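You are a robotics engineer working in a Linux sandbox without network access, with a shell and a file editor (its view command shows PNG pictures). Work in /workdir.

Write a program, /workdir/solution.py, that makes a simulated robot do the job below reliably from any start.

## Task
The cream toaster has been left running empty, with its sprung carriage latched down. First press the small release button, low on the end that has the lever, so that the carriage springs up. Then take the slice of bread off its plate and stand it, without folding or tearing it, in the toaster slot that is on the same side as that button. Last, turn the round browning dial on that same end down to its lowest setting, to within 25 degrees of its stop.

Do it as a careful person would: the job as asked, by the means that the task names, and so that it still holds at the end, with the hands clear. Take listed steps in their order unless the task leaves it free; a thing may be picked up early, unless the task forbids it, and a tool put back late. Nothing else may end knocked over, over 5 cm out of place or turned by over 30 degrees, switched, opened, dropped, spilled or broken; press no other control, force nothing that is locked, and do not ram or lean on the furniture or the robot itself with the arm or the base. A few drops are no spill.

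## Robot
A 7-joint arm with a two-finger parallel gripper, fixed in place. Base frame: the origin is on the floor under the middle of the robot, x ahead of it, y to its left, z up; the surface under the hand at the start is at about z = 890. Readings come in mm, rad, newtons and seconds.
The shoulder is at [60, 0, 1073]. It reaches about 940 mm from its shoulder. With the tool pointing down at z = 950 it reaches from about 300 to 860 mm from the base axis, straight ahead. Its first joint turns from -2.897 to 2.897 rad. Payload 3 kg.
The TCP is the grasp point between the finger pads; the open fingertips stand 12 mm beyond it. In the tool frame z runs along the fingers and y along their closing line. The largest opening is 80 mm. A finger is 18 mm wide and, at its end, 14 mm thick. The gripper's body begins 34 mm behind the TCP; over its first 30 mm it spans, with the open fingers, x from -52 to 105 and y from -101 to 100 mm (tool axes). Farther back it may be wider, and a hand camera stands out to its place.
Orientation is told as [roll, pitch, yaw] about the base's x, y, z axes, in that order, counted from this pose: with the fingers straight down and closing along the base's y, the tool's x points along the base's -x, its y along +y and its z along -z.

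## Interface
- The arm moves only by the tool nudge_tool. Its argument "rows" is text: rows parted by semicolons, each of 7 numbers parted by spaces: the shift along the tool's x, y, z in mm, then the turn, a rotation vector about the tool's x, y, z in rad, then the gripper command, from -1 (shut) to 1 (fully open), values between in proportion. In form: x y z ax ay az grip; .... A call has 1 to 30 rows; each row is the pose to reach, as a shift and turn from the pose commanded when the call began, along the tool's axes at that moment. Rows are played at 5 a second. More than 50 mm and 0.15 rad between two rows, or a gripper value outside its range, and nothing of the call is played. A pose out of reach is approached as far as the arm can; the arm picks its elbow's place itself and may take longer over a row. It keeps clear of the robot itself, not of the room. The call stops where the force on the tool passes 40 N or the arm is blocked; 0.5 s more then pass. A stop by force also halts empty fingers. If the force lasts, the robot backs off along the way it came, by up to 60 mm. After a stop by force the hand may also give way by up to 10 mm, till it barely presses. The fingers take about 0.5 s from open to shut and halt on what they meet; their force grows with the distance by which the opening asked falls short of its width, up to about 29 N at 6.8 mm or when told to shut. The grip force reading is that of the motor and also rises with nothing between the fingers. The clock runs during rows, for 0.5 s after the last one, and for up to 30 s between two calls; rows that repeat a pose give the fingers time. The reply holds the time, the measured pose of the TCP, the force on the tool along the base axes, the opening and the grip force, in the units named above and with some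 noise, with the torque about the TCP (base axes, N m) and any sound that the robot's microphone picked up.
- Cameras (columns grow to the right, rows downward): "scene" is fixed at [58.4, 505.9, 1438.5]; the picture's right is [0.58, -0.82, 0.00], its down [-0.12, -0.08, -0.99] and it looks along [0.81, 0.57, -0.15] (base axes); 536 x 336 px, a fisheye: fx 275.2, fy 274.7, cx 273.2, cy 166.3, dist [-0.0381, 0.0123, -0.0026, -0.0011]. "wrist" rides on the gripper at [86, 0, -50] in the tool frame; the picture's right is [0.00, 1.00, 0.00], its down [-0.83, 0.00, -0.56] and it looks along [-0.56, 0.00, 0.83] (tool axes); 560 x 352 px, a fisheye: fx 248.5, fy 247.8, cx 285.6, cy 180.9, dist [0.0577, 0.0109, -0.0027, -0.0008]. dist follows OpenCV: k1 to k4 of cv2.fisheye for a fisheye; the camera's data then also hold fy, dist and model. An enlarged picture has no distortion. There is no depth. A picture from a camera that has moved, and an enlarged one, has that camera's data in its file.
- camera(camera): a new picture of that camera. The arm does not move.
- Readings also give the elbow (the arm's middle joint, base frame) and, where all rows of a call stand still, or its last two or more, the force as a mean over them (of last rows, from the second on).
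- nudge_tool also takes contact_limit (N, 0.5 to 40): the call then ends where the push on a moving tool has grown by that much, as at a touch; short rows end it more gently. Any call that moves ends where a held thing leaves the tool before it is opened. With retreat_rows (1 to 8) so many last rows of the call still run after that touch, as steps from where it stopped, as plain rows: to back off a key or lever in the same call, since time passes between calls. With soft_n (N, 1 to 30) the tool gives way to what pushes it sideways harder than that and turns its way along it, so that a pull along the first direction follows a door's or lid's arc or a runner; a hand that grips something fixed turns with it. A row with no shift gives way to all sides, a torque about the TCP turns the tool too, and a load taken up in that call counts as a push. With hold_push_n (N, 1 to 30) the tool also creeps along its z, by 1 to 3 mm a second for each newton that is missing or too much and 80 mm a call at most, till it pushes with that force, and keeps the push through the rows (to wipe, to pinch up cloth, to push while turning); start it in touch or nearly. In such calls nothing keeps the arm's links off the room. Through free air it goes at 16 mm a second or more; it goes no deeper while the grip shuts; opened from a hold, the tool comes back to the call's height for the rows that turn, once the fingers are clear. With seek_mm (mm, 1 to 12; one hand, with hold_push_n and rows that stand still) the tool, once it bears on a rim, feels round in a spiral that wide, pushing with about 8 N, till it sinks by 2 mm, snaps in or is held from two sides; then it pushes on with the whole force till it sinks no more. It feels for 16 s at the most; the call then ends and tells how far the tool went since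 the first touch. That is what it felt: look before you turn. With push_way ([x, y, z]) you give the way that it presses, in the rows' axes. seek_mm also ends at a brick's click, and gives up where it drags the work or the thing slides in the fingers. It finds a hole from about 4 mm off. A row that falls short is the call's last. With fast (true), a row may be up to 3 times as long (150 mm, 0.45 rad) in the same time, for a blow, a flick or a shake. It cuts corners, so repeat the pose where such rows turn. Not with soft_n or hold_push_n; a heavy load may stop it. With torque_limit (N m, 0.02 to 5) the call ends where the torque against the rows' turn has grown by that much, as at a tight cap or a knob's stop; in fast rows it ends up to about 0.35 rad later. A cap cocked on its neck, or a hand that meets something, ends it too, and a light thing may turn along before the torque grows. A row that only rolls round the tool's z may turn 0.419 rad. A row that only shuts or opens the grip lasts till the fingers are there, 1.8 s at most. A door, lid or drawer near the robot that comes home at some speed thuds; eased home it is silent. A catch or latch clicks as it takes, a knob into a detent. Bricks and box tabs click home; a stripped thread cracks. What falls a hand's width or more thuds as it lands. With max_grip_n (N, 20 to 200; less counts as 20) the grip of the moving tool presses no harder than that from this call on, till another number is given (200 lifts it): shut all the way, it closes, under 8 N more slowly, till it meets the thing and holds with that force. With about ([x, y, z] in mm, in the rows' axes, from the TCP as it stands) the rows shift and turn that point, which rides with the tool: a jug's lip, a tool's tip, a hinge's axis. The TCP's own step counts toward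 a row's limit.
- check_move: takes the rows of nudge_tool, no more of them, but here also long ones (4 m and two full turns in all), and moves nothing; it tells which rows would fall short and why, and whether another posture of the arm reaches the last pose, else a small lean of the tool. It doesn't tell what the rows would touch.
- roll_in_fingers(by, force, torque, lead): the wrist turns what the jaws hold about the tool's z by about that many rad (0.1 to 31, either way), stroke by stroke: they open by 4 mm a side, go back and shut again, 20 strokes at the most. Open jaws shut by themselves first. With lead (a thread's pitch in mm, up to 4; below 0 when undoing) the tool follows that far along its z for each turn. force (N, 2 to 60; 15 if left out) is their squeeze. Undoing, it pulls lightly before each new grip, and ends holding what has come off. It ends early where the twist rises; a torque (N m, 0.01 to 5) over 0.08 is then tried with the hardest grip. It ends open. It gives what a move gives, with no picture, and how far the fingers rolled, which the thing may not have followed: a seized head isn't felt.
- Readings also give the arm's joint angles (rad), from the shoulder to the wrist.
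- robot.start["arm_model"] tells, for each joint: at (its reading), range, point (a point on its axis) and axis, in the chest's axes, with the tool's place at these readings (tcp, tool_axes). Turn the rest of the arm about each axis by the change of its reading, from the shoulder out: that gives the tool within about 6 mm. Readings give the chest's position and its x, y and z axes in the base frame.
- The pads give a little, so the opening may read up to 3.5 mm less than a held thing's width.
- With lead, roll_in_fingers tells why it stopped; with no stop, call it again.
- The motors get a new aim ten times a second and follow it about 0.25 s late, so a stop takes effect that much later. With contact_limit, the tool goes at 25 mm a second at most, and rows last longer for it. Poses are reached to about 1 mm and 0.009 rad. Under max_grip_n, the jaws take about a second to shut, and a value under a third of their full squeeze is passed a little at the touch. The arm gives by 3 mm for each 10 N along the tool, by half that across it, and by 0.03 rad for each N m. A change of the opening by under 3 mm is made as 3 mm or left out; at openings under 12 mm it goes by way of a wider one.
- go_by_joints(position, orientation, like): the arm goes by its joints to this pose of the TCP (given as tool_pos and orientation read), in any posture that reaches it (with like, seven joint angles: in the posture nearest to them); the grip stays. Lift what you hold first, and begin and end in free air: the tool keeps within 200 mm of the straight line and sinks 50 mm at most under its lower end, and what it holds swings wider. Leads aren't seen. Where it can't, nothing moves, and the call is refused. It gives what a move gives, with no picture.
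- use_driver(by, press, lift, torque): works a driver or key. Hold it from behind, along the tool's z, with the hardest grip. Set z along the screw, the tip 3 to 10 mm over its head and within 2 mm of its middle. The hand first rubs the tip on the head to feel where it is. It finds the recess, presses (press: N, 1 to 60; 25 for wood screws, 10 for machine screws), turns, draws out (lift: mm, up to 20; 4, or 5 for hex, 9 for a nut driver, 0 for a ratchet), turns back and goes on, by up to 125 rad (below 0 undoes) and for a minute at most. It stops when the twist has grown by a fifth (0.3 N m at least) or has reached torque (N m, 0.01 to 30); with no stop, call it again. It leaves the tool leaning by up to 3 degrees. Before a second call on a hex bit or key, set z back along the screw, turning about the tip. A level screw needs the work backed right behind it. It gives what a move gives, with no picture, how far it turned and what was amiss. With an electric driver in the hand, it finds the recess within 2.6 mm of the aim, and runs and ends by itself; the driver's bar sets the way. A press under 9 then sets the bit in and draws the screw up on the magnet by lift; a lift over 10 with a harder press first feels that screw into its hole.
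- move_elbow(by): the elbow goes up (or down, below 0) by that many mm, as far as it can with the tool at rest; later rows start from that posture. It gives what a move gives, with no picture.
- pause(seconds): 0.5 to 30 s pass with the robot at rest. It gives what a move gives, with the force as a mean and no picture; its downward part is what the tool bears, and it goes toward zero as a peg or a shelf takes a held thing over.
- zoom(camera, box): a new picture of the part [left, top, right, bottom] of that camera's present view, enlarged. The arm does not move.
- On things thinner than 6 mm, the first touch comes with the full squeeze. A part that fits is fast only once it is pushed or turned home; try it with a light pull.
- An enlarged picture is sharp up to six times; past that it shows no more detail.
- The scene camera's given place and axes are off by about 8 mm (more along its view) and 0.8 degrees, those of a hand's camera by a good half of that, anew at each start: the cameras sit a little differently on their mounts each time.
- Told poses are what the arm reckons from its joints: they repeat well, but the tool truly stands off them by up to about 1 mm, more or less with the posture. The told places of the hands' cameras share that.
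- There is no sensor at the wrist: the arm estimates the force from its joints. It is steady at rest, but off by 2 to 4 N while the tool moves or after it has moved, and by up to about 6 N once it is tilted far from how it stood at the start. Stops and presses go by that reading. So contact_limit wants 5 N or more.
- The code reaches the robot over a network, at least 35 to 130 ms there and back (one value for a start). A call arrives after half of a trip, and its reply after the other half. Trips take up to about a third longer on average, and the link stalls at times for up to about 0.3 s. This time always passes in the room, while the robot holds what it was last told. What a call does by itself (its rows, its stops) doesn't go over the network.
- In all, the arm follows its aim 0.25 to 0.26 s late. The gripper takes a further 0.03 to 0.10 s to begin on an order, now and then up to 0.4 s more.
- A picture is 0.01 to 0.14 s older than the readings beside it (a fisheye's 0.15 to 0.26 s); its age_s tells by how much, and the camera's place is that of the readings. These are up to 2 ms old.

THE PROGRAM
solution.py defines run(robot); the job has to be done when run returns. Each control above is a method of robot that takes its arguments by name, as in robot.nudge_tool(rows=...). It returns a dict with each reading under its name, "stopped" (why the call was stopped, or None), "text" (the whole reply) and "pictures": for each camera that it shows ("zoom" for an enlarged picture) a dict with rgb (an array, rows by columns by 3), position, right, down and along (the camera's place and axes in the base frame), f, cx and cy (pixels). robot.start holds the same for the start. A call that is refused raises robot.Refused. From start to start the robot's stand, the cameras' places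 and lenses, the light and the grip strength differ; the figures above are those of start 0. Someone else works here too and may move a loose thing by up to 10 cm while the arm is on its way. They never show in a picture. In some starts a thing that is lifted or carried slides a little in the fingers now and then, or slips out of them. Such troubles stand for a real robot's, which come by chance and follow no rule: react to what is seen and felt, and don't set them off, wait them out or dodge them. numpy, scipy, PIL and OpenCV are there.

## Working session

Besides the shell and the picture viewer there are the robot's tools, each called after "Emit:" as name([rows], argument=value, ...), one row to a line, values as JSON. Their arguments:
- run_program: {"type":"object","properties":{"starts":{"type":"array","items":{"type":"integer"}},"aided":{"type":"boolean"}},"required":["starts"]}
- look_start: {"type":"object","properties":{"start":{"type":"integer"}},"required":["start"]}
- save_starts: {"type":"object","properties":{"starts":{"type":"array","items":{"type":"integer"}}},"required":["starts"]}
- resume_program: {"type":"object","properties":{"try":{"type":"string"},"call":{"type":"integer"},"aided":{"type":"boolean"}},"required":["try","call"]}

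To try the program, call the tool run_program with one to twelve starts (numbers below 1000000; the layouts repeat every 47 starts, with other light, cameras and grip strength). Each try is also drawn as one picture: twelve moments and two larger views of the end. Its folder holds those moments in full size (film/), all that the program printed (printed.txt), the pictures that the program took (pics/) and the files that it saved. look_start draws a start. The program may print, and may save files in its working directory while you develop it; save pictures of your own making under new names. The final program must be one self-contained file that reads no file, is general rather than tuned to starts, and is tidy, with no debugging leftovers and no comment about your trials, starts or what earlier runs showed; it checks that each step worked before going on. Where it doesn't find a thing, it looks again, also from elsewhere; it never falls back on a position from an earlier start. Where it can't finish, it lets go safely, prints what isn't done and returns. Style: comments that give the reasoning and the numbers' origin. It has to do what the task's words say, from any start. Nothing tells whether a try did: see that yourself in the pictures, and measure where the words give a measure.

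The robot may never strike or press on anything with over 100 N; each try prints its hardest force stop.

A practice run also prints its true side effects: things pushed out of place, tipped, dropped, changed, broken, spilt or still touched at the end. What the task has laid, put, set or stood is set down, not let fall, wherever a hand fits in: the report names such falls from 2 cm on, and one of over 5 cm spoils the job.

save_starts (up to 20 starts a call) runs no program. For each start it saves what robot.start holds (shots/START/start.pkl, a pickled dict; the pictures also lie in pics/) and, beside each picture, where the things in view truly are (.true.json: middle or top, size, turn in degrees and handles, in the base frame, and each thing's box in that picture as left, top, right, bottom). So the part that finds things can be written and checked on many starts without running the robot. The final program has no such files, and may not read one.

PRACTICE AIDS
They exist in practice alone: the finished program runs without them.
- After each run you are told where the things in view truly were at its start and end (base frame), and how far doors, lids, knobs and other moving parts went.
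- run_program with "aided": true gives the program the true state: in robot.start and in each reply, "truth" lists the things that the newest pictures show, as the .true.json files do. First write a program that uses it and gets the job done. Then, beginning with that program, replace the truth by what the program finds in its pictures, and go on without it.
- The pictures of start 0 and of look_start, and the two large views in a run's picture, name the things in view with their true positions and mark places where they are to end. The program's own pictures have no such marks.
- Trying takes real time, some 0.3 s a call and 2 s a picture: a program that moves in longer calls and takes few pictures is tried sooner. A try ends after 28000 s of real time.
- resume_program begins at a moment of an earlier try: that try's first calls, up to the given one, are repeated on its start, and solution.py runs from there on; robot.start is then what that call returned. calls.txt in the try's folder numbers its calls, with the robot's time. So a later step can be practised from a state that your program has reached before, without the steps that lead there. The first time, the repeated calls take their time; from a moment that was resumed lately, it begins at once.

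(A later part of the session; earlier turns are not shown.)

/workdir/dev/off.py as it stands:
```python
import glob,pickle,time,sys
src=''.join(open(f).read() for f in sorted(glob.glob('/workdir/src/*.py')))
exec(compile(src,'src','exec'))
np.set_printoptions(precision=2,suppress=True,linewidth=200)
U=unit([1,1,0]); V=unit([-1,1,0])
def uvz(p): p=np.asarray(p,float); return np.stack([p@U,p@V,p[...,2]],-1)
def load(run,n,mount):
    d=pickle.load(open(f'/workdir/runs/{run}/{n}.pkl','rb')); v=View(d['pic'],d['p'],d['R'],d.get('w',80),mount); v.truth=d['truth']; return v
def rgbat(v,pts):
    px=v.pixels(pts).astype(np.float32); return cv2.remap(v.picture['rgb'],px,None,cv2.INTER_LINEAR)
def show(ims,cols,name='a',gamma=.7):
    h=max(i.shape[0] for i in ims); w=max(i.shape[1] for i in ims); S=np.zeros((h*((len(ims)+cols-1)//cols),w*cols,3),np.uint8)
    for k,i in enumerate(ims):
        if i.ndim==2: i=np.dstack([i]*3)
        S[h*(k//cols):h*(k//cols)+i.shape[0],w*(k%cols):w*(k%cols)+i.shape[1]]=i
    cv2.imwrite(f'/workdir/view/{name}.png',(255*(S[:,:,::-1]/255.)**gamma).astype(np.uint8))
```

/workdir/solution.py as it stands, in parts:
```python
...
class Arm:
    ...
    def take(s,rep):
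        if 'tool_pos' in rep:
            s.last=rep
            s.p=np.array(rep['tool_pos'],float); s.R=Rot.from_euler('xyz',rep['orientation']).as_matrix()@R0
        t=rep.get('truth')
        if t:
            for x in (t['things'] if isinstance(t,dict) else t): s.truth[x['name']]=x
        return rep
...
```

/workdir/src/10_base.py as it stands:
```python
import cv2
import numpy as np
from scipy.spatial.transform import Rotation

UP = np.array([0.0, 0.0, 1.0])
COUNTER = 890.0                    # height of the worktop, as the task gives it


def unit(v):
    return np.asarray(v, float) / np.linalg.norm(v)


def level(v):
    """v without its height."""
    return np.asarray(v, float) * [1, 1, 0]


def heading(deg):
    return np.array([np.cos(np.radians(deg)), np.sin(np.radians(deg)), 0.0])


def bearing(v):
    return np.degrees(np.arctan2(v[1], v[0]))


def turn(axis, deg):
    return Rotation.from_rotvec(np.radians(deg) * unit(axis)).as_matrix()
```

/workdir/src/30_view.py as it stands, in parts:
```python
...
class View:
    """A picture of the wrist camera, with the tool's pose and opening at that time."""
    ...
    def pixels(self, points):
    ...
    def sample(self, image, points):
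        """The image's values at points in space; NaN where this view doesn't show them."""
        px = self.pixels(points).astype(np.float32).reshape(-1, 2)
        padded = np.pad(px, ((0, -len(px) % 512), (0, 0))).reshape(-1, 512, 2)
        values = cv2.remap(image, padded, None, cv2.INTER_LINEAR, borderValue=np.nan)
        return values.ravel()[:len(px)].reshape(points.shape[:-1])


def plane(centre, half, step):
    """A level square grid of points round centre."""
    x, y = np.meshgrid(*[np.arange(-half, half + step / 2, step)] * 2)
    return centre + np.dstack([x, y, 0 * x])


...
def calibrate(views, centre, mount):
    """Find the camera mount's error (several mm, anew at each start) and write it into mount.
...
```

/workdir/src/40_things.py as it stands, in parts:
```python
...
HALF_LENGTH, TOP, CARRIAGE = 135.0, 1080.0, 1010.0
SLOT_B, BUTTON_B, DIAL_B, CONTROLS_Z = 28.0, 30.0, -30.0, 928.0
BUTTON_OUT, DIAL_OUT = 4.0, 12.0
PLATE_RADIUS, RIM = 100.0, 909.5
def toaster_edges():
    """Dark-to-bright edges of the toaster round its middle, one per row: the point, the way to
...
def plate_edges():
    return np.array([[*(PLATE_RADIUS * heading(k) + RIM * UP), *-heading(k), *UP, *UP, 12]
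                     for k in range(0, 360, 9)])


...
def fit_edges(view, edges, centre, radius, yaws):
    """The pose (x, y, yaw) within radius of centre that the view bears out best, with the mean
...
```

```bash
cd /workdir && cat > src/50_slice.py <<'E'


# ------------------------------------------------------------------ the slice

# Middle line of the crust on the slice's face (one half; x runs toward the loaf's crown).
HALF_OUTLINE = [(-55.5, 0), (-55.8, 36), (-52.5, 43), (-46.5, 47), (-36, 48.7), (-20, 47.7),
                (0, 48), (14, 47), (25, 52.8), (34, 54.6), (43, 50.7), (49.5, 43), (53, 33),
                (55.5, 17)]
OUTLINE = np.array(HALF_OUTLINE + [(55.7, 0)] + [(x, -y) for x, y in HALF_OUTLINE[:0:-1]])
CORNERS = np.array([(-53, 44.5, 0), (45.5, 49.5, 0), (45.5, -49.5, 0), (-53, -44.5, 0)])
THICKNESS = 12.0


def crust_map(view, points, step):
    """How much each point looks like crust: a narrow band that is browner than both its sides."""
    warmth = view.sample(view.warmth, points)
    size = int(18 / step) | 1
    band = cv2.morphologyEx(np.nan_to_num(warmth), cv2.MORPH_TOPHAT, np.ones((size, size), np.uint8))
    return np.clip(band / 0.3, 0, 1)


def match_slice(view, centre, radius, step, slack, yaws):
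    """Best (quality, middle, yaw) of the outline, lying level at the height of centre."""
    points = plane(centre, radius + 72, step)
    crust = crust_map(view, points, step)
    light = np.nan_to_num(view.sample(view.light, points))
    # Crumb is plain and about as bright as anything in the room.
    crumb = np.clip((light - np.nanpercentile(view.light, 95) + 1.0) / 0.4, 0, 1) * (1 - crust)
    size = 2 * int(slack / step) + 1
    crust = cv2.GaussianBlur(cv2.dilate(crust, np.ones((size, size), np.uint8)), (0, 0), 0.7)
    half, best = int(72 / step), (-1.0, centre, 0.0)
    for yaw in yaws:
        corners = OUTLINE @ turn(UP, yaw)[:2, :2].T / step
        line, inside = np.zeros((2, 2 * half + 1, 2 * half + 1), np.float32)
        cv2.polylines(line, [np.int32(16 * (corners + half))], True, 1, shift=4)
        cv2.fillPoly(inside, [np.int32(16 * (0.85 * corners + half))], 1, shift=4)
        quality = (cv2.matchTemplate(crust, line / line.sum(), cv2.TM_CCORR)
                   * cv2.matchTemplate(np.float32(crumb), inside / inside.sum(), cv2.TM_CCORR) ** 2)
        row, column = np.unravel_index(np.argmax(quality), quality.shape)
        if quality[row, column] > best[0]:
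            best = (quality[row, column], points[row + half, column + half], yaw)
    return best


def find_slice(view, centre, radius):
    quality, middle, yaw = match_slice(view, centre, radius, 2.5, 2.5, range(0, 360, 6))
    if quality < 0.3:
        return quality, middle, yaw
    # The four sides look much alike at the coarse scale, so all four turns are tried again.
    yaws = [yaw + quarter + k for quarter in (0, 90, 180, 270) for k in np.arange(-6, 7, 1.5)]
    return match_slice(view, middle, 12, 0.8, 0.8, yaws)
E
cat > dev/t5.py <<'E'
exec(open('/workdir/dev/off.py').read())
ims=[]
for run in sys.argv[1:]:
    m=np.zeros(6); vs=[load(run,n,m) for n in ('s0','c0','c1','f0')]
    o=np.array(vs[-1].truth['toaster browning dial']['pivot']); calibrate(vs,o-100*U-30*V,m)
    for n in ('s0','s1','c0','c1','p0','p0z','p1','p2','p2z','g3'):
        v=load(run,n,m); t=time.time(); c=np.array(v.truth['slice of bread']['centre']) if n!='g3' else c; tz=909 if n[:2]!='p2' else 922
        if n[0] in 'sc': r=find_slice(v,level(v.tcp)+200*unit(level(v.axes[:,2]))+tz*UP,450)
        else: r=find_slice(v,level(c)+[30,-40,tz],130)
        print(run,n,'q %.2f'%r[0],r[1]-c,'yaw %.1f %.1fs'%(r[2]%360,time.time()-t))
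        if n in('p0z','p2','p2z','s0') and run==sys.argv[1]:
            im=v.picture['rgb'].copy(); px=v.pixels(r[1]+np.c_[OUTLINE,0*OUTLINE[:,0]]@turn(UP,r[2]).T); cv2.polylines(im,[np.int32(px*16)],True,(0,255,0),1,cv2.LINE_AA,4); ims.append(im)
show(ims,4)
E
python dev/t5.py 013_start0 013_start1 013_start2
```

```text
013_start0 s0 q 0.61 [-1.35  0.39  6.  ] yaw 57.0 0.3s
013_start0 s1 q 0.17 [-465.93  177.1     6.  ] yaw 300.0 0.2s
013_start0 c0 q 0.49 [-1.63  2.8   6.  ] yaw 57.0 0.3s
013_start0 c1 q 0.28 [18.46 44.61  6.  ] yaw 258.0 0.3s
013_start0 p0 q 0.92 [0.5 1.3 6. ] yaw 57.0 0.2s
013_start0 p0z q 0.93 [0.5 1.4 6. ] yaw 57.0 0.2s
013_start0 p1 q 0.69 [0.5 2.2 6. ] yaw 57.0 0.2s
013_start0 p2 q 0.54 [-0.6 -1.  11. ] yaw 46.5 0.1s
013_start0 p2z q 0.53 [-0.4 -0.5 11. ] yaw 46.5 0.1s
013_start0 g3 q 0.17 [50.5 80.5 -2. ] yaw 120.0 0.0s
013_start1 s0 q 0.73 [-1.27  0.78  6.  ] yaw 57.0 0.3s
013_start1 s1 q 0.18 [-427.49  444.55    6.  ] yaw 60.0 0.2s
013_start1 c0 q 0.53 [-3.24  2.7   6.  ] yaw 57.0 0.3s
013_start1 c1 q 0.29 [15.56 44.59  6.  ] yaw 261.0 0.3s
013_start1 p0 q 0.92 [-1.2  1.3  6. ] yaw 57.0 0.2s
013_start1 p0z q 0.90 [-1.2  2.2  6. ] yaw 57.0 0.1s
013_start1 p1 q 0.69 [-1.2  3.   6. ] yaw 57.0 0.2s
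013_start1 p2 q 0.54 [-1.2 -0.5 11. ] yaw 45.0 0.1s
013_start1 p2z q 0.53 [-1.2  0.3 11. ] yaw 45.0 0.1s
013_start1 g3 q 0.19 [50.5 80.5 -2. ] yaw 114.0 0.0s
013_start2 s0 q 0.68 [-2.06  1.11  6.  ] yaw 57.0 0.3s
013_start2 s1 q 0.72 [4.65 1.68 6.  ] yaw 57.0 0.3s
013_start2 c0 q 0.52 [-1.63  2.7   6.  ] yaw 57.0 0.3s
013_start2 c1 q 0.31 [15.26 44.4   6.  ] yaw 261.0 0.3s
013_start2 p0 q 0.94 [-0.3  2.2  6. ] yaw 57.0 0.2s
013_start2 p0z q 0.91 [-0.4  3.   6. ] yaw 57.0 0.1s
013_start2 p1 q 0.66 [-1.2  3.   6. ] yaw 57.0 0.1s
013_start2 p2 q 0.53 [-7.8  4.6 11. ] yaw 318.0 0.1s
013_start2 p2z q 0.52 [-7.8  4.6 11. ] yaw 318.0 0.2s
013_start2 g3 q 0.17 [53.  80.5 -2. ] yaw 114.0 0.0s
```

View /workdir/view/a.png

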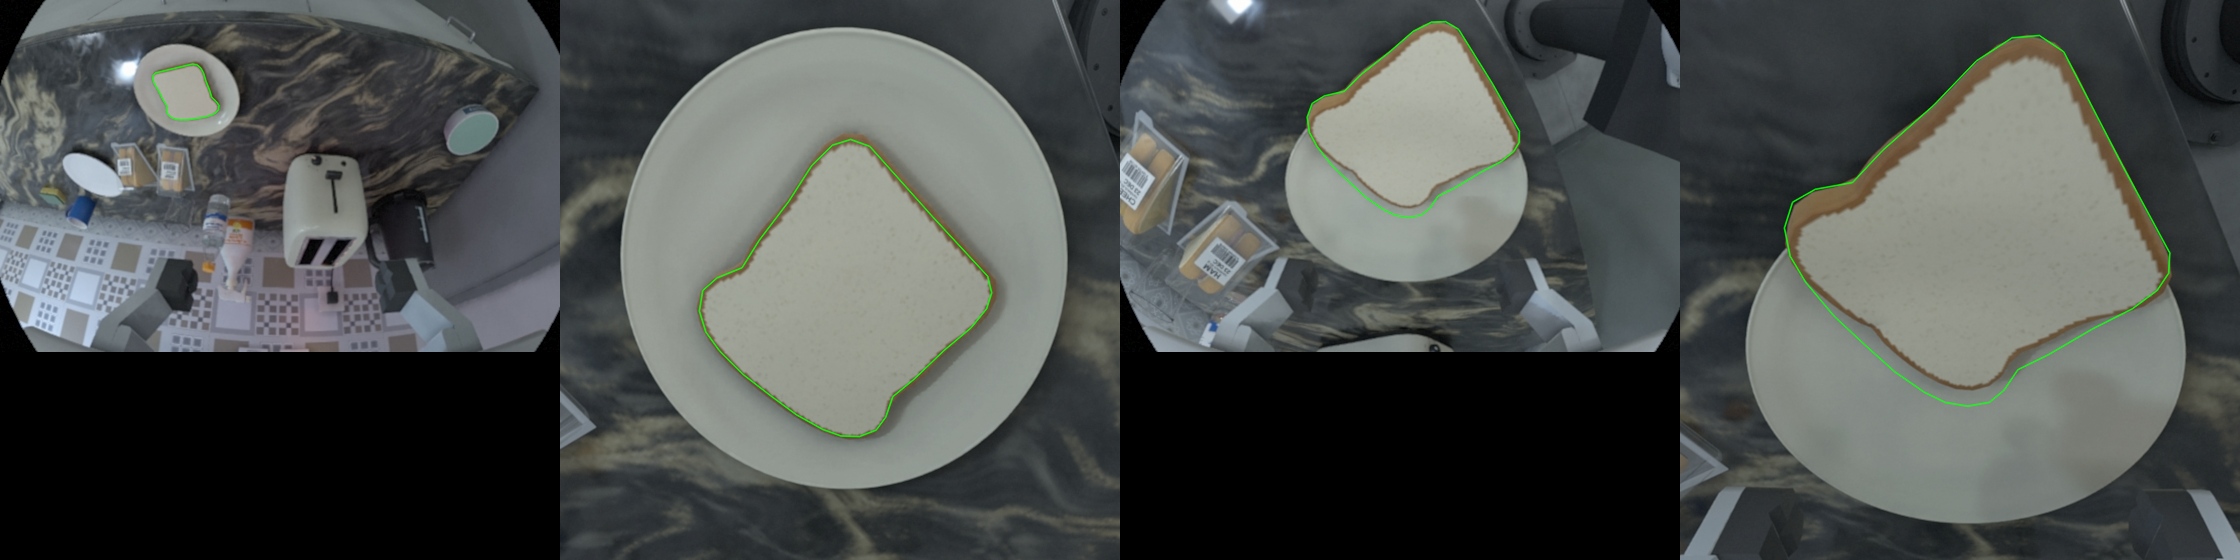

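```bash
cd /workdir && cat >> src/10_base.py <<'E'


def tool_axes(ahead, pitch, camera=None):
    """Axes of a tool that points along the level direction ahead, pitch degrees downward.

    The camera sits on the tool's +x side. It trails below the tool, with the jaws closing level,
    unless camera gives another direction for it.
    """
    z = np.cos(np.radians(pitch)) * ahead - np.sin(np.radians(pitch)) * UP
    x = -ahead if camera is None else camera
    x = unit(x - z * (x @ z))
    return np.column_stack([x, np.cross(z, x), z])


class Trouble(Exception):
    """A step can't be finished."""
E
cat > src/60_arm.py <<'E'


# ------------------------------------------------------------------ the arm

OPEN = 80.0
FINGERTIP = np.array([-9.0, 0.0, 12.0])    # the edge that leads when the tool is pitched forward


class Arm:
    """Moves given in the base frame, on top of nudge_tool."""

    def __init__(self, robot):
        self.robot, self.opening, self.mount = robot, OPEN, np.zeros(6)
        self._read(robot.start)

    def _read(self, reply):
        self.reply, self.tcp = reply, np.array(reply["tool_pos"], float)
        self.axes = Rotation.from_euler("xyz", reply["orientation"]).as_matrix() * [-1, 1, -1]

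    def _rows(self, steps):
        return "; ".join(
            "%.2f %.2f %.2f %.4f %.4f %.4f %.3f" % (
                *(tcp - self.tcp) @ self.axes, *Rotation.from_matrix(self.axes.T @ axes).as_rotvec(),
                2 * opening / OPEN - 1)
            for tcp, axes, opening in steps)

    def play(self, steps, **options):
        """Go through steps of (tcp, axes, opening). True unless the robot stopped on the way."""
        for first in range(0, len(steps), 30):
            part = steps[first:first + 30]
            self.opening = part[-1][2]
            self._read(self.robot.nudge_tool(rows=self._rows(part), **options))
            if self.reply["stopped"]:
                return False
        return True

    def move(self, tcp=None, axes=None, opening=None, stride=40.0, rest=0, **options):
        """Go straight, stride mm a row, then stand for rest rows. True if the tool got there."""
        tcp = self.tcp if tcp is None else tcp
        axes = self.axes if axes is None else axes
        opening = self.opening if opening is None else opening
        swing = Rotation.from_matrix(self.axes.T @ axes).as_rotvec()
        count = int(max(np.linalg.norm(tcp - self.tcp) / stride, np.linalg.norm(swing) / 0.11)) + 1
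        steps = [(self.tcp + k * (tcp - self.tcp),
                  self.axes @ Rotation.from_rotvec(k * swing).as_matrix(), opening)
                 for k in np.arange(1, count + 1) / count]
        return self.play(steps + steps[-1:] * rest, **options) and self.is_at(tcp, axes)

    def is_at(self, tcp, axes):
        return (np.linalg.norm(tcp - self.tcp) < 4
                and Rotation.from_matrix(self.axes.T @ axes).magnitude() < 0.04)

    def grip(self, opening):
        self.move(opening=opening, rest=4)

    def heard_something(self):
        return "heard" in self.reply["text"]

    def look(self):
        # A picture is up to 0.26 s older than its pose, and the arm settles 0.25 s late.
        self.robot.pause(seconds=0.5)
        self._read(self.robot.camera(camera="wrist"))
        return View(self.reply["pictures"]["wrist"], self.tcp, self.axes,
                    self.reply["grip_width"], self.mount)
E
python - <<'E'
import re
p='/workdir/src/50_slice.py'; s=open(p).read()
s=s.replace('''def match_slice(view, centre, radius, step, slack, yaws):
    """Best (quality, middle, yaw) of the outline, lying level at the height of centre."""
    points = plane(centre, radius + 72, step)
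''','''def match_slice(view, centre, rise, radius, step, yaws):
    """Best (quality, middle, yaw) of the outline on a plane through centre with the slope rise."""
    points = plane(centre, radius + 72, step)
    points[..., 2] += (points - centre) @ rise
''').replace('''    size = 2 * int(slack / step) + 1
    crust = cv2.GaussianBlur(cv2.dilate(crust, np.ones((size, size), np.uint8)), (0, 0), 0.7)
''','''    crust = cv2.GaussianBlur(cv2.dilate(crust, np.ones((3, 3), np.uint8)), (0, 0), 0.7)
''')
s=s[:s.index('def find_slice')]+'''class Slice:
    """The slice as a view shows it within radius of centre, and the plate if it lies on one."""

    def __init__(self, view, centre, radius):
        centre, rise = level(centre) + RIM * UP, np.zeros(3)
        self.quality, centre, yaw = match_slice(view, centre, rise, radius, 2.5, range(0, 360, 6))
        self.plate = find_plate(view, centre, 84)
        if self.plate is None:
            centre = level(centre) + (COUNTER + THICKNESS) * UP
        else:
            # Off the plate's middle it rides up on the rim: by 12 mm and 1 in 5.5 when 70 mm off.
            off = level(centre - self.plate)
            centre, rise = centre + 0.165 * np.linalg.norm(off) * UP, 0.0026 * off
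        # The four sides look much alike at the coarse scale, so all four turns are tried again.
        yaws = [yaw + quarter + k for quarter in (0, 90, 180, 270) for k in np.arange(-6, 7, 1.5)]
        self.quality, self.middle, self.yaw = match_slice(view, centre, rise, 14, 1.0, yaws)
        spin = turn(UP, self.yaw).T
        self.corners = level(self.middle) + CORNERS @ spin
        self.outline = level(self.middle) + OUTLINE @ spin[:2]
        # A slice scores 0.5 to 0.95, the worktop's veins and other things under 0.3.
        self.found = self.quality > 0.4


def held_slice(view):
    """Where the view shows the outer end of the crust that runs out from between the jaws: the
    tool's (x, y) of that corner, or None without a slice. The camera sees the slice edge-on."""
    angles, sideways = np.radians(np.arange(22, 100, 0.5)), np.arange(-30, 30.1, 0.5)
    # A pinched corner leaves its neighbour about 76 mm from the TCP, somewhere on this arc.
    arc = 76 * np.column_stack([np.sin(angles), 0 * angles, np.cos(angles)])
    points = view.tcp + (arc[:, None] + sideways[:, None] * [0, 1, 0]) @ view.axes.T
    warmth = view.sample(view.warmth, points)
    brown = (warmth - np.nanmedian(view.warmth) > 0.4).astype(np.uint8)
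    brown = cv2.morphologyEx(brown, cv2.MORPH_OPEN, np.ones((5, 13), np.uint8))
    count, labels, stats, _ = cv2.connectedComponentsWithStats(brown)
    bands = [k for k in range(1, count) if stats[k, cv2.CC_STAT_TOP] == 0
             and stats[k, cv2.CC_STAT_HEIGHT] > 30]
    if not bands:
        return None
    rows, columns = np.nonzero(labels == max(bands, key=lambda k: stats[k, cv2.CC_STAT_AREA]))
    end = rows >= np.percentile(rows, 85)
    return np.array([arc[rows.max(), 0], sideways[columns[end]].mean()])


def slice_stands(view, toaster):
    """Whether a crust runs along the slot where a seated slice has its top (100 to 110 mm above
    the carriage, give or take its lean)."""
    a, z = np.meshgrid(np.arange(50, 220.0), np.arange(1070, 1150.0))
    crust = crust_map(view, toaster.at(a[..., None], SLOT_B, z[..., None]), 1.5)
    columns = crust[(z[:, 0] > 1092) & (z[:, 0] < 1135)].max(axis=0)
    return (columns > 0.8).sum() > 70
'''
open(p,'w').write(s)
E
cat >> src/40_things.py <<'E'


def find_plate(view, centre, radius):
    """The middle of the plate, or None."""
    pose, contrast, count = fit_edges(view, plate_edges(), centre, radius, [0])
    return level(pose) if contrast > 0.3 and count >= 15 else None


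class Toaster:
    """The toaster as a view shows it within radius of centre."""

    def __init__(self, view, centre, radius, yaws, hands=(1, -1)):
        fits = []
        for hand in hands:                     # the button may be on the left or on the right
            edges = toaster_edges() * [*[1, hand, 1] * 4, 1]
            pose, contrast, count = fit_edges(view, edges, centre, radius, yaws)
            fits.append(((contrast - 0.1) * count, hand, pose, contrast))
        merit, self.hand, pose, contrast = max(fits, key=lambda fit: fit[0])
        self.middle, self.yaw = level(pose), pose[2]
        self.inward, self.side = heading(self.yaw), self.hand * heading(self.yaw + 90)
        self.merit, self.contrast = merit, contrast
        self.found = merit > 8 and contrast > 0.33

    def at(self, a, b, z):
        return self.middle + (a - HALF_LENGTH) * self.inward + b * self.side + z * UP

    def again(self, view, radius=132):
        """The same toaster in a new view; it may have been moved by 10 cm."""
        return Toaster(view, self.middle, radius, self.yaw + np.arange(-30, 31, 10), [self.hand])

    def shift_seen(self, view):
        """How far, inward and sideways, a close view puts the toaster from where it is thought."""
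        near = Toaster(view, self.middle, 132, [self.yaw], [self.hand])
        shift = near.middle - self.middle
        return np.array([shift @ self.inward, shift @ self.side]) if near.merit > 3 else None

    def carriage_is_up(self, view):
        """The black lever (34 mm wide, 23 mm out) is at z = 978 when latched and 75 mm higher
        when free; the other place then shows cream."""
        low, high = (np.nanmean(view.sample(view.light, np.array(
            [self.at(-15, b, z) for b in (-12, -9, 9, 12)]))) for z in (978, 1053))
        return low - high > 0.3

    def dial_angle(self, view):
        """Degrees, clockwise from the lowest setting at twelve o'clock, of the dial's white mark."""
        angles = np.arange(-54, 306, 2)
        right = -self.hand * np.sin(np.radians(angles))[:, None, None]
        high = np.cos(np.radians(angles))[:, None, None]
        radii = np.arange(5, 8.6, 0.5)[:, None]
        light = view.sample(view.light, self.at(
            -DIAL_OUT, DIAL_B + radii * right, CONTROLS_Z + radii * high)).mean(axis=1)
        light = sum(np.roll(light, k) for k in range(-3, 4)) / 7
        if not light.max() - np.median(light) > 0.3:
            return None
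        return float(angles[np.argmax(light)])
E
cat > src/70_job.py <<'E'


# ------------------------------------------------------------------ the job

HIGH = 1260.0          # the fingers, and a slice that hangs 125 mm from them, clear all things here
# At this pitch the fingertips reach the controls, 38 mm above the worktop, while the camera stays
# off the worktop and the hand's body off the lever.
CONTROL_PITCH = 50
# Height of the plate's top against the distance from its middle.
PLATE_PROFILE = ([58, 74, 84, 94, 100], [896, 901, 904.5, 909, 910])
OVERHANG = 38.0        # lifts the corner's underside 30 mm off the worktop; the slice doesn't tip
SCOOP_PITCH = 41       # any flatter, and the hand's body meets the worktop
PINCH = 2.0            # the crumb gives way to 3 mm at about 5 N, under the 7 N that dent it


class Job:
    def __init__(self, robot):
        self.arm = Arm(robot)
        self.toaster = None
        self.slice_near = None
        self.way_back = []

    # ---- finding things

    def rise(self, height):
        if self.arm.tcp[2] < height:
            self.arm.move(level(self.arm.tcp) + height * UP)

    def search(self, name, find, first):
        """Look out over the worktop from high up, at the bearing first and then to both sides."""
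        arm = self.arm
        self.rise(HIGH - 60)
        for aim in first + np.array([0, -35, 35, -70, 70]):
            now = bearing(arm.tcp)
            for way in np.linspace(now, aim, int(abs(aim - now) / 40) + 2)[1:]:
                arm.move(380 * heading(way) + HIGH * UP, tool_axes(heading(way), 72), OPEN)
            thing = find(arm.look(), 650 * heading(aim), 420)
            if thing.found:
                return thing
        raise Trouble(f"the {name} is nowhere to be seen")

    def find_toaster(self):
        self.toaster = self.search(
            "toaster", lambda *where: Toaster(*where, range(0, 360, 12)), bearing(self.arm.tcp))

    def view_from(self, a, b, z, pitch, skew=0):
        """A view from a place given in the toaster's measures. It needn't be reached exactly."""
        ahead = heading(self.toaster.yaw + self.toaster.hand * skew)
        self.arm.move(self.toaster.at(a, b, z), tool_axes(ahead, pitch))
        return self.arm.look()

    def sight_toaster(self, b):
        """Measure the toaster from where its top and its end both show, wherever it is now."""
        for _ in range(4):
            view = self.view_from(-90, b, HIGH, 76)
            before, seen = self.toaster, self.toaster.again(view)
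            if seen.found:
                self.toaster = seen
                if np.linalg.norm(seen.middle - before.middle) < 30:
                    return view
            elif self.holding():
                b = -b
            else:
                self.find_toaster()
        raise Trouble("the toaster can't be made out")

    def calibrate_camera(self):
        """Three turns of the hand over the bare worktop in front of the toaster, and a low view."""
        views = [self.sight_toaster(0)]
        views += [self.view_from(-150, b, 1180, 85, skew) for b, skew in ((90, -45), (-90, 45))]
        views.append(self.view_from(-150, 0, 1090, 65))
        calibrate(views, self.toaster.at(-100, 0, 0), self.arm.mount)
        seen = self.toaster.again(views[-1])
        if seen.found:
            self.toaster = seen

    def face_controls(self):
        """Stand before the lever's end and measure it. From here the controls are seen steeply
        enough to give their distance to about 1 mm."""
        for _ in range(4):
            view = self.view_from(-130, 0, 1030, 60)
            before, seen = self.toaster, self.toaster.again(view)
            if seen.found:
                self.toaster = seen
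                if np.linalg.norm(seen.at(0, 0, 0) - before.at(0, 0, 0)) < 15:
                    return view
            else:
                self.rise(HIGH)
                self.sight_toaster(0)
        raise Trouble("the toaster's controls can't be made out")

    def close_in(self, b):
        """Go to 55 mm before the controls. Gives the view there, and the toaster as it shows in
        that, or None if the toaster has been moved meanwhile."""
        view = self.view_from(-55, b, 958, CONTROL_PITCH)
        shift = self.toaster.shift_seen(view)
        if shift is None or abs(shift[0]) > 15 or abs(shift[1]) > 5:
            return None
        return view

    # ---- step 1: the button

    def release_carriage(self):
        arm = self.arm
        self.find_toaster()
        self.calibrate_camera()
        for attempt in range(5):
            view = self.face_controls()
            if self.toaster.carriage_is_up(view):
                return
            if attempt == 4 or self.close_in(0) is None:
                continue
            axes = tool_axes(self.toaster.inward, CONTROL_PITCH)

            def tip_at(a):
                # 4 mm off the button's middle, away from the lever, which shoots up past the hand.
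                return self.toaster.at(a, BUTTON_B + 4, CONTROLS_Z + 1) - axes @ FINGERTIP

            arm.move(tip_at(-28), axes, 0, stride=15, rest=2)
            # The button is home after 2 mm and would then shove the toaster, so the last stretch
            # goes by single millimetres until the carriage is heard.
            if arm.move(tip_at(-BUTTON_OUT - 4), axes, stride=5, contact_limit=8):
                rest_force = np.array(arm.reply["force"])
                for a in np.arange(-BUTTON_OUT - 3, 2.5 + attempt):
                    arm.move(tip_at(a), axes, rest=1)
                    push = (rest_force - arm.reply["force"]) @ self.toaster.inward
                    if arm.heard_something() or arm.reply["stopped"] or push > 12:
                        break
            arm.move(tip_at(-50) + 20 * UP, axes, stride=20)
            arm.opening = OPEN
        raise Trouble("the carriage stays down")

    # ---- step 2: the slice

    def holding(self):
        """Pinched bread keeps the jaws about 1 mm wider than asked; empty jaws get there."""
        return self.arm.opening == PINCH and self.arm.reply["grip_width"] > PINCH + 0.5

    def sight_slice(self, camera=None):
        """Measure the slice from straight above, wherever it is now."""
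        arm = self.arm
        for _ in range(5):
            if self.slice_near is None:
                self.slice_near = self.search("slice", Slice, bearing(arm.tcp)).middle
            aim = level(self.slice_near)
            back = -unit(aim) if camera is None else camera
            # The camera looks forward past the fingers; this puts the slice mid-picture.
            height = 1070 if self.clear_of_toaster(aim, 170) else 1160
            self.rise(height)
            arm.move(aim + 10 * back + height * UP, tool_axes(-back, 90), OPEN)
            seen = Slice(arm.look(), aim, 130)
            self.slice_near = seen.middle if seen.found else None
            if seen.found and np.linalg.norm(level(seen.middle) - aim) < 30:
                return seen
        raise Trouble("the slice can't be made out")

    def clear_of_toaster(self, point, margin):
        off = level(point) - self.toaster.middle
        outside = np.abs([off @ self.toaster.inward, off @ self.toaster.side]) - [HALF_LENGTH, 85]
        return np.linalg.norm(np.maximum(outside, 0)) > margin

    def choose_corner(self, seen):
        """The corner to take. The arm scoops most easily across its own line of reach, from a
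        little on the near side, and the hand needs 30 cm of room out there."""
        def cost(corner):
            out = unit(corner - level(seen.middle))
            awkward = abs(np.degrees(np.arccos(out @ unit(level(seen.middle)))) - 105)
            crowded = not all(self.clear_of_toaster(seen.plate + k * out, 130) for k in (150, 300))
            return awkward + 40 * crowded - 0.5 * np.linalg.norm(corner - seen.plate)

        return min(seen.corners, key=cost)

    def push_slice(self, seen, out, distance):
        """Cradle the rear corner between the open fingers and slide the slice along out."""
        arm, middle, across = self.arm, level(seen.middle), np.cross(UP, out)
        axes = tool_axes(-out, 90)
        # Each finger (18 mm wide, from 40 to 54 mm off the middle) meets the crust here.
        outline = np.concatenate([np.linspace(p, q, 20) for p, q in
                                  zip(seen.outline, np.roll(seen.outline, 1, axis=0))]) - middle
        meets = [(outline[s * outline @ across > 37] @ out).min() - 9 for s in (-1, 1)]

        def tcp_at(s):
            spot = middle + s * out
            feet = [spot + x * out + y * across for x in (-9, 9) for y in (-54, 54)]
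            floor = np.interp(np.linalg.norm(feet - seen.plate, axis=1).max(), *PLATE_PROFILE)
            return spot + (max(floor + 1.5, 899) + 12) * UP

        first, last = min(meets) - 8, np.mean(meets) + 3 + distance
        arm.move(middle + (first + 25) * out + 1000 * UP, axes, OPEN)
        now = Slice(arm.look(), middle, 130)
        if not now.found or np.linalg.norm(level(now.middle) - middle) > 8:
            return
        if (arm.move(tcp_at(first) + 18 * UP, axes, stride=25)
                and arm.move(tcp_at(first), axes, stride=3, contact_limit=6)):
            arm.play([(tcp_at(s), axes, OPEN) for s in np.linspace(first, last, int(last - first) // 4 + 2)],
                     contact_limit=6)
            self.slice_near = middle + distance * out
        arm.move(arm.tcp - 4 * out + 3 * UP)
        arm.move(arm.tcp + 40 * UP, stride=20)

    def scoop_slice(self, seen, corner):
        """Slip one finger under the overhanging corner, lift it and pinch it by its faces."""
        arm = self.arm
        ahead = unit(level(seen.middle) - corner)
        across = np.cross(UP, ahead)
        camera = across * -np.sign(across @ corner)
        rim = corner + ahead * min(-distance_to_circle(corner + k * across, -ahead, seen.plate, PLATE_RADIUS)
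                                   for k in (-9, 0, 9))
        axes = tool_axes(ahead, SCOOP_PITCH, camera)
        jaw = axes[:, 1] * np.sign(axes[2, 1])

        def step(s, height, opening=OPEN):
            """The lower finger's inner tip s mm past the rim and that high above the worktop."""
            return (rim + s * ahead + (COUNTER + height) * UP + jaw * opening / 2 - 12 * axes[:, 2],
                    axes, opening)

        arm.move(step(-60, 130)[0], tool_axes(ahead, 90, camera), OPEN)
        if not arm.move(*step(-60, 90)):
            return
        plate = find_plate(arm.look(), seen.plate, 24)
        if plate is None or np.linalg.norm(plate - seen.plate) > 7:
            return
        if not (arm.move(*step(-57, 30), stride=20)
                and arm.move(*step(-50, 15), stride=4, contact_limit=8)
                and arm.move(*step(-4, 15), stride=5, contact_limit=8)):
            arm.move(arm.tcp - 50 * ahead + 10 * UP, stride=15)
            return
        # The lower finger rises as the jaws close, so the corner is bent up only gently.
        arm.play([step(-4, 20), step(-4, 25, 70), step(-3, 30, 58), step(-1, 35, 46),
                  step(2, 39, 34), step(4, 43, 24), step(6, 46, 16)])
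        arm.grip(PINCH)
        self.way_back = [(arm.tcp, axes)]
        # Up and forward, so that the slice swings in under the hand without being dragged.
        for forward, up, pitch in ((30, 45, 65), (20, 70, 90)):
            if self.holding():
                arm.move(arm.tcp + forward * ahead + up * UP, tool_axes(ahead, pitch, camera), stride=15)
                self.way_back.append((arm.tcp, arm.axes))

    def take_slice(self):
        """The slice is wider than the jaws open, so it has to be taken by its faces: it is pushed
        up the plate's slope until a corner stands out over the rim."""
        camera = None
        for _ in range(8):
            seen = self.sight_slice(camera)
            if seen.plate is None:
                raise Trouble("the slice is off its plate")
            corner = self.choose_corner(seen)
            camera = out = unit(corner - level(seen.middle))
            missing = OVERHANG + distance_to_circle(corner, out, seen.plate, PLATE_RADIUS)
            if missing > 7:
                self.push_slice(seen, out, missing)
                continue
            self.scoop_slice(seen, corner)
            if self.holding():
                return
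            self.arm.grip(OPEN)
        raise Trouble("the slice can't be picked up")

    def insert_slice(self):
        """Carry the slice over and stand it on the carriage. False if it was lost on the way."""
        arm = self.arm
        b = 130 * np.sign((arm.tcp - self.toaster.middle) @ self.toaster.side)
        self.rise(1150)
        self.sight_toaster(b)
        for sideways in (0, 4, -4, 0):
            if not self.holding():
                return False
            # Pitched like this the slice hangs within 25 degrees of upright, its middle 28 mm
            # ahead of the TCP and its lowest corner 125 mm below it.
            axes = tool_axes(self.toaster.inward, 52)

            def tcp_at(z):
                return self.toaster.at(HALF_LENGTH - 26, SLOT_B + sideways, z)

            arm.move(tcp_at(TOP + 148), axes, stride=25)
            view = arm.look()
            hanging, shift = held_slice(view), self.toaster.shift_seen(view)
            if hanging is None:
                return False
            if shift is None or abs(shift[0]) > 15 or abs(shift[1]) > 6:
                self.sight_toaster(b)
                continue
            sideways -= 0.4 * hanging[1] * (axes[:, 1] @ self.toaster.side)
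            arm.move(tcp_at(TOP + 140), axes)
            arm.move(tcp_at(TOP + 105), axes, stride=6)
            # A corner that has missed the slot has bent or swung the slice by now.
            entered = held_slice(arm.look())
            if entered is not None and np.abs(entered - hanging).max() < 5:
                arm.move(tcp_at(CARRIAGE + 127), axes, stride=6, rest=1)
                arm.grip(34)
                arm.move(arm.tcp - 50 * axes[:, 2], stride=12)
                self.rise(HIGH - 30)
                return True
            arm.move(tcp_at(TOP + 148), axes, stride=15)
        raise Trouble("the slice doesn't go into the slot")

    def load_slice(self):
        for _ in range(4):
            self.take_slice()
            self.insert_slice()
            self.arm.opening = OPEN
            self.rise(HIGH - 30)
            if slice_stands(self.sight_toaster(-100), self.toaster):
                return
        raise Trouble("the slice doesn't stay in the slot")

    # ---- step 3: the dial

    def turn_dial_down(self):
        arm = self.arm
        for attempt in range(5):
            self.face_controls()
            view = self.close_in(DIAL_B)
            if view is None:
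                continue
            angle = Toaster(view, self.toaster.middle, 12, [self.toaster.yaw], [self.toaster.hand]).dial_angle(view)
            if angle is None:
                continue
            if angle < 10:
                return
            level_axes = tool_axes(self.toaster.inward, CONTROL_PITCH)

            def step(swing, gap, opening):
                """The hand swung clockwise round the dial's axis, its tips gap mm off the shell."""
                axes = turn(self.toaster.inward, swing) @ level_axes
                return self.toaster.at(-gap, DIAL_B, CONTROLS_Z) - axes @ FINGERTIP, axes, opening

            # The hand's ends come near the worktop beyond 18 degrees either way, so it takes several
            # strokes. They add up to the angle read, so the stop isn't forced.
            strokes = int(np.ceil(angle / 36))
            half = angle / strokes / 2
            arm.move(*step(half, 25, 40), stride=15)
            if arm.move(*step(half, 3, 40), stride=4, contact_limit=8):
                for stroke in range(strokes):
                    if stroke:
                        arm.play([step(k, 3, 40) for k in np.linspace(-half, half, 8)[1:]])
                    arm.grip(18)                # the dial is 22 mm wide
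                    arm.play([step(k, 3, 18) for k in np.linspace(half, -half, 10)[1:]], torque_limit=0.6)
                    arm.grip(40)
            arm.move(*step(0, 30, 40), stride=10)
            arm.opening = OPEN
        raise Trouble("the dial doesn't come down to its stop")

    def withdraw(self):
        arm = self.arm
        if self.toaster is not None and not self.clear_of_toaster(arm.tcp, 100) and arm.tcp[2] < TOP:
            arm.move(arm.tcp - 70 * self.toaster.inward + 40 * UP)
        self.rise(1180)


def run(robot):
    job = Job(robot)
    steps = [("release the carriage", job.release_carriage),
             ("stand the slice in the slot", job.load_slice),
             ("turn the dial down", job.turn_dial_down)]
    try:
        while steps:
            steps[0][1]()
            steps.pop(0)
    except (Trouble, robot.Refused) as trouble:
        print(f"Not done: {', '.join(name for name, _ in steps)} ({trouble})")
    job.withdraw()
E
cat >> src/10_base.py <<'E'


def distance_to_circle(point, way, middle, radius):
    """How far along way the line through point leaves the circle; below 0 if it already has."""
    off = point - middle
    return np.sqrt(max((off @ way) ** 2 - off @ off + radius ** 2, 0)) - off @ way
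E
cat > dev/hook.py <<'E'


# ---- DEV ONLY
import pickle, functools
np.set_printoptions(precision=1, suppress=True, linewidth=200)
_U=unit([1,1,0]); _V=unit([-1,1,0]); _S=dict(n=0,truth={},t=0)
def _uv(p): p=np.asarray(p,float); return np.array([p@_U,p@_V,p[2]]).round(1).tolist()
_log=open('log.txt','w')
def _p(*a): print('%.0f'%_S['t'],*a,file=_log,flush=True)
_read=Arm._read
def _r(s,rep):
    _read(s,rep); _S['t']=rep['time']
    t=rep.get('truth')
    for x in (t['things'] if isinstance(t,dict) else t or []): _S['truth'][x['name']]=x
    h=[l for l in rep['text'].split('\n') if 'heard' in l]
    if h or rep['stopped']: _p('  !',h,rep['stopped'],_uv(s.tcp),'w',rep['grip_width'],'gf',rep['grip_force'])
Arm._read=_r
_look=Arm.look
def _l(s):
    v=_look(s); _S['n']+=1; n='v%02d'%_S['n']
    pickle.dump(dict(pic=v.picture,p=s.tcp,R=s.axes,w=s.reply['grip_width'],truth=dict(_S['truth']),mount=s.mount.copy()),open(n+'.pkl','wb'))
    _p(n,_uv(s.tcp),'w',s.reply['grip_width'],'gf',s.reply['grip_force'],'q',np.round(s.reply['joint angles'],1).tolist()); return v
Arm.look=_l
_at=Arm.is_at
def _a(s,tcp,axes):
    r=_at(s,tcp,axes)
    if not r: _p('  SHORT',_uv(tcp),_uv(s.tcp),'%.2f'%Rotation.from_matrix(s.axes.T@axes).magnitude(),np.round(s.reply['joint angles'],1).tolist())
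    return r
Arm.is_at=_a
def _wrap(owner,name,fmt):
    f=getattr(owner,name) if owner else globals()[name]
    def g(*a,**k):
        r=f(*a,**k); _p('   ',name if name!='__init__' else owner.__name__,fmt(r,*a)); return r
    setattr(owner,name,g) if owner else globals().__setitem__(name,g)
def _tr(n,k): t=_S['truth'].get(n); return _uv(t[k]) if t else ''
_wrap(Toaster,'__init__',lambda r,s,*a:'face %s yaw %.1f hand %d merit %.1f c %.2f %s'%(_uv(s.at(0,-30,0))[:2],s.yaw,s.hand,s.merit,s.contrast,_tr('toaster browning dial','pivot')))
_wrap(Slice,'__init__',lambda r,s,*a:'q %.2f %s yaw %.0f plate %s %s %s'%(s.quality,_uv(s.middle),s.yaw%360,None if s.plate is None else _uv(s.plate)[:2],_tr('slice of bread','centre'),_tr('side plate','centre')))
_wrap(None,'calibrate',lambda r,v,c,m:'%s %s %s'%(m[:3],m[3:]*1000,r))
def _hs(r,v):
    t=_S['truth'].get('slice of bread')
    return '%s %s'%(r,'' if not t else [((np.array(c)-v.tcp)@v.axes).round().tolist() for c in t['corners']+[t['centre']]])
_wrap(None,'held_slice',_hs)
_wrap(None,'slice_stands',lambda r,*a:'%s %s'%(r,_tr('slice of bread','centre')))
_wrap(Toaster,'carriage_is_up',lambda r,*a:r)
_wrap(Toaster,'dial_angle',lambda r,*a:'%s %s'%(r,_S['truth'].get('toaster browning dial',{}).get('now','')))
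for _n in ('push_slice','scoop_slice','insert_slice'): _wrap(Job,_n,lambda r,s,*a:'done %s %s w %s gf %s'%(r,[np.round(x,2) for x in a[1:]],s.arm.reply['grip_width'],s.arm.reply['grip_force']))
E
cat > dev/build.sh <<'E'
#!/bin/bash
cd /workdir; cat src/*.py > solution.py
[ "$1" = final ] || cat dev/hook.py >> solution.py
python -m py_compile solution.py && rm -rf __pycache__
E
chmod +x dev/build.sh; dev/build.sh; cat > dev/t6.py <<'E'
exec(open('/workdir/dev/off.py').read())
for run in sys.argv[1:]:
    m=np.zeros(6); vs=[load(run,n,m) for n in ('s0','c0','c1','f0')]
    o=np.array(vs[-1].truth['toaster browning dial']['pivot']); calibrate(vs,o-100*U-30*V,m)
    T=Toaster(vs[3],level(o)+135*U+30*V,60,[40,50]); print(T.hand,T.merit,T.contrast,T.carriage_is_up(vs[3]))
    for n in ('g2','g3','i0','i1','i2','i3','f2'):
        v=load(run,n,m); print(n,held_slice(v),T.shift_seen(v),slice_stands(v,T))
    for n in ('d0','f1','d1','d2','d3'):
        v=load(run,n,m); print(n,Toaster(v,T.middle,12,[T.yaw],[1]).dial_angle(v),v.truth['toaster browning dial']['now'],T.shift_seen(v))
    for n in ('p0','p1','p2'):
        v=load(run,n,m); c=np.array(v.truth['slice of bread']['centre']); s=Slice(v,c,130); print(n,s.quality,s.middle-c,s.yaw%360,s.plate)
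E
python dev/t6.py 013_start0 013_start2
```

```text
1 18.841059112548827 0.8246561197134165 False
g2 [75.9   0.34] [2.11 4.25] False
g3 [75.97 -5.63] None False
i0 [74.96 -5.47] [8.34 0.73] False
i1 [74.96 -5.26] [0.28 0.28] False
i2 [64.1  -0.76] [-9.12 -0.8 ] False
i3 None [-10.61   1.39] False
f2 None [1.77 0.08] False
d0 94.0 100.0 [1.13 0.71]
f1 98.0 100.0 [0.49 0.21]
d1 56.0 64.0 [-4.88 -0.37]
d2 26.0 28.1 [-0.42 -0.14]
d3 2.0 0.0 [-3.04  0.06]
p0 0.91574806 [0.5  1.5  6.69] 57.0 [474.1 276.5   0. ]
p1 0.69510067 [0.5  2.   6.69] 57.0 [472.5 278.5   0. ]
p2 0.815824 [ 0.   -0.5  10.56] 46.5 [473.5 277.2   0. ]
1 19.791420364379885 0.8612084755530725 False
g2 [72.28  4.95] [4.04 2.17] False
g3 [70.95 -4.96] [  -5.46 -129.58] False
i0 [75.35 -2.02] [-8.49  0.05] False
i1 [75.26 -2.63] [1.91 0.06] False
i2 [62.26 -2.23] [ 1.03 -6.3 ] False
i3 None [2.48 1.47] False
f2 None [ 7.35 -0.18] False
d0 94.0 100.0 [4.75 1.88]
f1 96.0 100.0 [7.72 1.72]
d1 56.0 63.3 [7.43 1.3 ]
d2 36.0 27.4 [-6.77  2.58]
d3 -2.0 0.0 [6.51 1.66]
p0 0.9424377 [-0.5   2.    6.68] 57.0 [508.5 171.5   0. ]
p1 0.6571418 [-1.    3.    6.61] 57.0 [507.7 172.1   0. ]
p2 0.7720352 [ 0.    1.   10.45] 46.5 [508.4 171.8   0. ]
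```

Emit:
run_program(starts=[3,4], aided=true)

```text
start 3: the program crashed; ended at 5 s after 4 calls; force stops 0; side effects: none; picture: runs/014_start3/film.png
truly, at the start (base frame, mm): slice of bread middle [509.0, 240.0, 903.0]; toaster browning dial middle [418.0, 517.0, 928.0], turned to 100.0 degrees (shut 0.0, open 250.0); dish paste tub middle [99.0, 665.0, 908.0], turned -45.0 degrees; kettle switch middle [326.0, 782.0, 928.0], turned to 0.0 degrees (shut 0.0, open 14.0)
truly, at the end (base frame, mm): toaster cancel button middle [378.0, 562.0, 928.0], slid to -0.0 (shut 0.0, open 2.0); slice of bread middle [509.0, 240.0, 903.0]; toaster browning dial middle [418.0, 517.0, 928.0], turned to 100.0 degrees (shut 0.0, open 250.0)
truly, parts that move: toaster browning dial turns from 0 (shut) to 250 (open) degrees: 100 at the start, 100 to 100 on the way, 100 at the end; kettle switch turns from 0 (shut) to 14 (open) degrees: 0 at the start, 0 to 0 on the way, 0 at the end; toaster cancel button slides from 0 (shut) to 2 (open) mm: -0 at the start, -0 to -0 on the way, -0 at the end
Traceback (most recent call last):
  File "solution.py", line 830, in run
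    steps[0][1]()
    ~~~~~~~~~~~^^
  File "solution.py", line 577, in release_carriage
    self.find_toaster()
    ~~~~~~~~~~~~~~~~~^^
  File "solution.py", line 515, in find_toaster
    self.toaster = self.search(
                   ~~~~~~~~~~~^
  File "solution.py", line 509, in search
    thing = find(arm.look(), 650 * heading(aim), 420)
                 ~~~~~~~~^^
  File "solution.py", line 854, in _l
    v=_look(s); _S['n']+=1; n='v%02d'%_S['n']
  File "solution.py", line 470, in look
    self._read(self.robot.camera(camera="wrist"))
    ~~~~~~~~~~^^^^^^^^^^^^^^^^^^^^^^^^^^^^^^^^^^^
  File "solution.py", line 846, in _r
    _read(s,rep); _S['t']=rep['time']
    ~~~~~^^^^^^^
  File "solution.py", line 425, in _read
    self.reply, self.tcp = reply, np.array(reply["tool_pos"], float)
                                           ~~~~~^^^^^^^^^^^^
KeyError: 'tool_pos'

start 4: the program crashed; ended at 4 s after 4 calls; force stops 0; side effects: none; picture: runs/014_start4/film.png
truly, at the start (base frame, mm): toaster cancel button middle [308.0, 562.0, 928.0], slid to -0.0 (shut 0.0, open 2.0); slice of bread middle [438.0, 240.0, 903.0]; toaster browning dial middle [348.0, 517.0, 928.0], turned to 100.0 degrees (shut 0.0, open 250.0); side plate middle [438.0, 240.0, 900.0], turned -45.0 degrees; toaster lever middle [404.0, 616.0, 941.0], slid to 75.2 (shut 0.0, open 76.0); toaster middle [426.0, 638.0, 985.0], turned -45.0 degrees
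truly, at the end (base frame, mm): slice of bread middle [438.0, 240.0, 903.0]; toaster browning dial middle [348.0, 517.0, 928.0], turned to 100.0 degrees (shut 0.0, open 250.0); side plate middle [438.0, 240.0, 900.0], turned -45.0 degrees
truly, parts that move: toaster cancel button slides from 0 (shut) to 2 (open) mm: -0 at the start, -0 to -0 on the way, -0 at the end; toaster browning dial turns from 0 (shut) to 250 (open) degrees: 100 at the start, 100 to 100 on the way, 100 at the end; toaster lever slides from 0 (shut) to 76 (open) mm: 75.2 at the start, 75.2 to 75.2 on the way, 75.2 at the end
Traceback (most recent call last):
  File "solution.py", line 830, in run
    steps[0][1]()
    ~~~~~~~~~~~^^
  File "solution.py", line 577, in release_carriage
    self.find_toaster()
    ~~~~~~~~~~~~~~~~~^^
  File "solution.py", line 515, in find_toaster
    self.toaster = self.search(
                   ~~~~~~~~~~~^
  File "solution.py", line 509, in search
    thing = find(arm.look(), 650 * heading(aim), 420)
                 ~~~~~~~~^^
  File "solution.py", line 854, in _l
    v=_look(s); _S['n']+=1; n='v%02d'%_S['n']
  File "solution.py", line 470, in look
    self._read(self.robot.camera(camera="wrist"))
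    ~~~~~~~~~~^^^^^^^^^^^^^^^^^^^^^^^^^^^^^^^^^^^
  File "solution.py", line 846, in _r
    _read(s,rep); _S['t']=rep['time']
    ~~~~~^^^^^^^
  File "solution.py", line 425, in _read
    self.reply, self.tcp = reply, np.array(reply["tool_pos"], float)
                                           ~~~~~^^^^^^^^^^^^
KeyError: 'tool_pos'
```

```bash
cd /workdir && python - <<'E'
p='src/60_arm.py'; s=open(p).read()
s=s.replace('''        self.robot.pause(seconds=0.5)
        self._read(self.robot.camera(camera="wrist"))
        return View(self.reply["pictures"]["wrist"], self.tcp, self.axes,
                    self.reply["grip_width"], self.mount)
''','''        self._read(self.robot.pause(seconds=0.5))
        picture = self.robot.camera(camera="wrist")["pictures"]["wrist"]
        return View(picture, self.tcp, self.axes, self.reply["grip_width"], self.mount)
''')
open(p,'w').write(s)
p='dev/hook.py'; s=open(p).read()
s=s.replace('''    t=rep.get('truth')
    for x in (t['things'] if isinstance(t,dict) else t or []): _S['truth'][x['name']]=x
''','')
s+='''class _Rb:
    def __init__(s,r): s._r=r
    def __getattr__(s,n): return getattr(s._r,n)
    def camera(s,**k):
        rep=s._r.camera(**k); t=rep.get('truth')
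        for x in (t['things'] if isinstance(t,dict) else t or []): _S['truth'][x['name']]=x
        return rep
_run=run
def run(robot): _run(_Rb(robot))
'''
open(p,'w').write(s)
E
dev/build.sh; wc -l src/*
```

```text
   49 src/10_base.py
  111 src/30_view.py
  154 src/40_things.py
   94 src/50_slice.py
   63 src/60_arm.py
  362 src/70_job.py
  833 total
```

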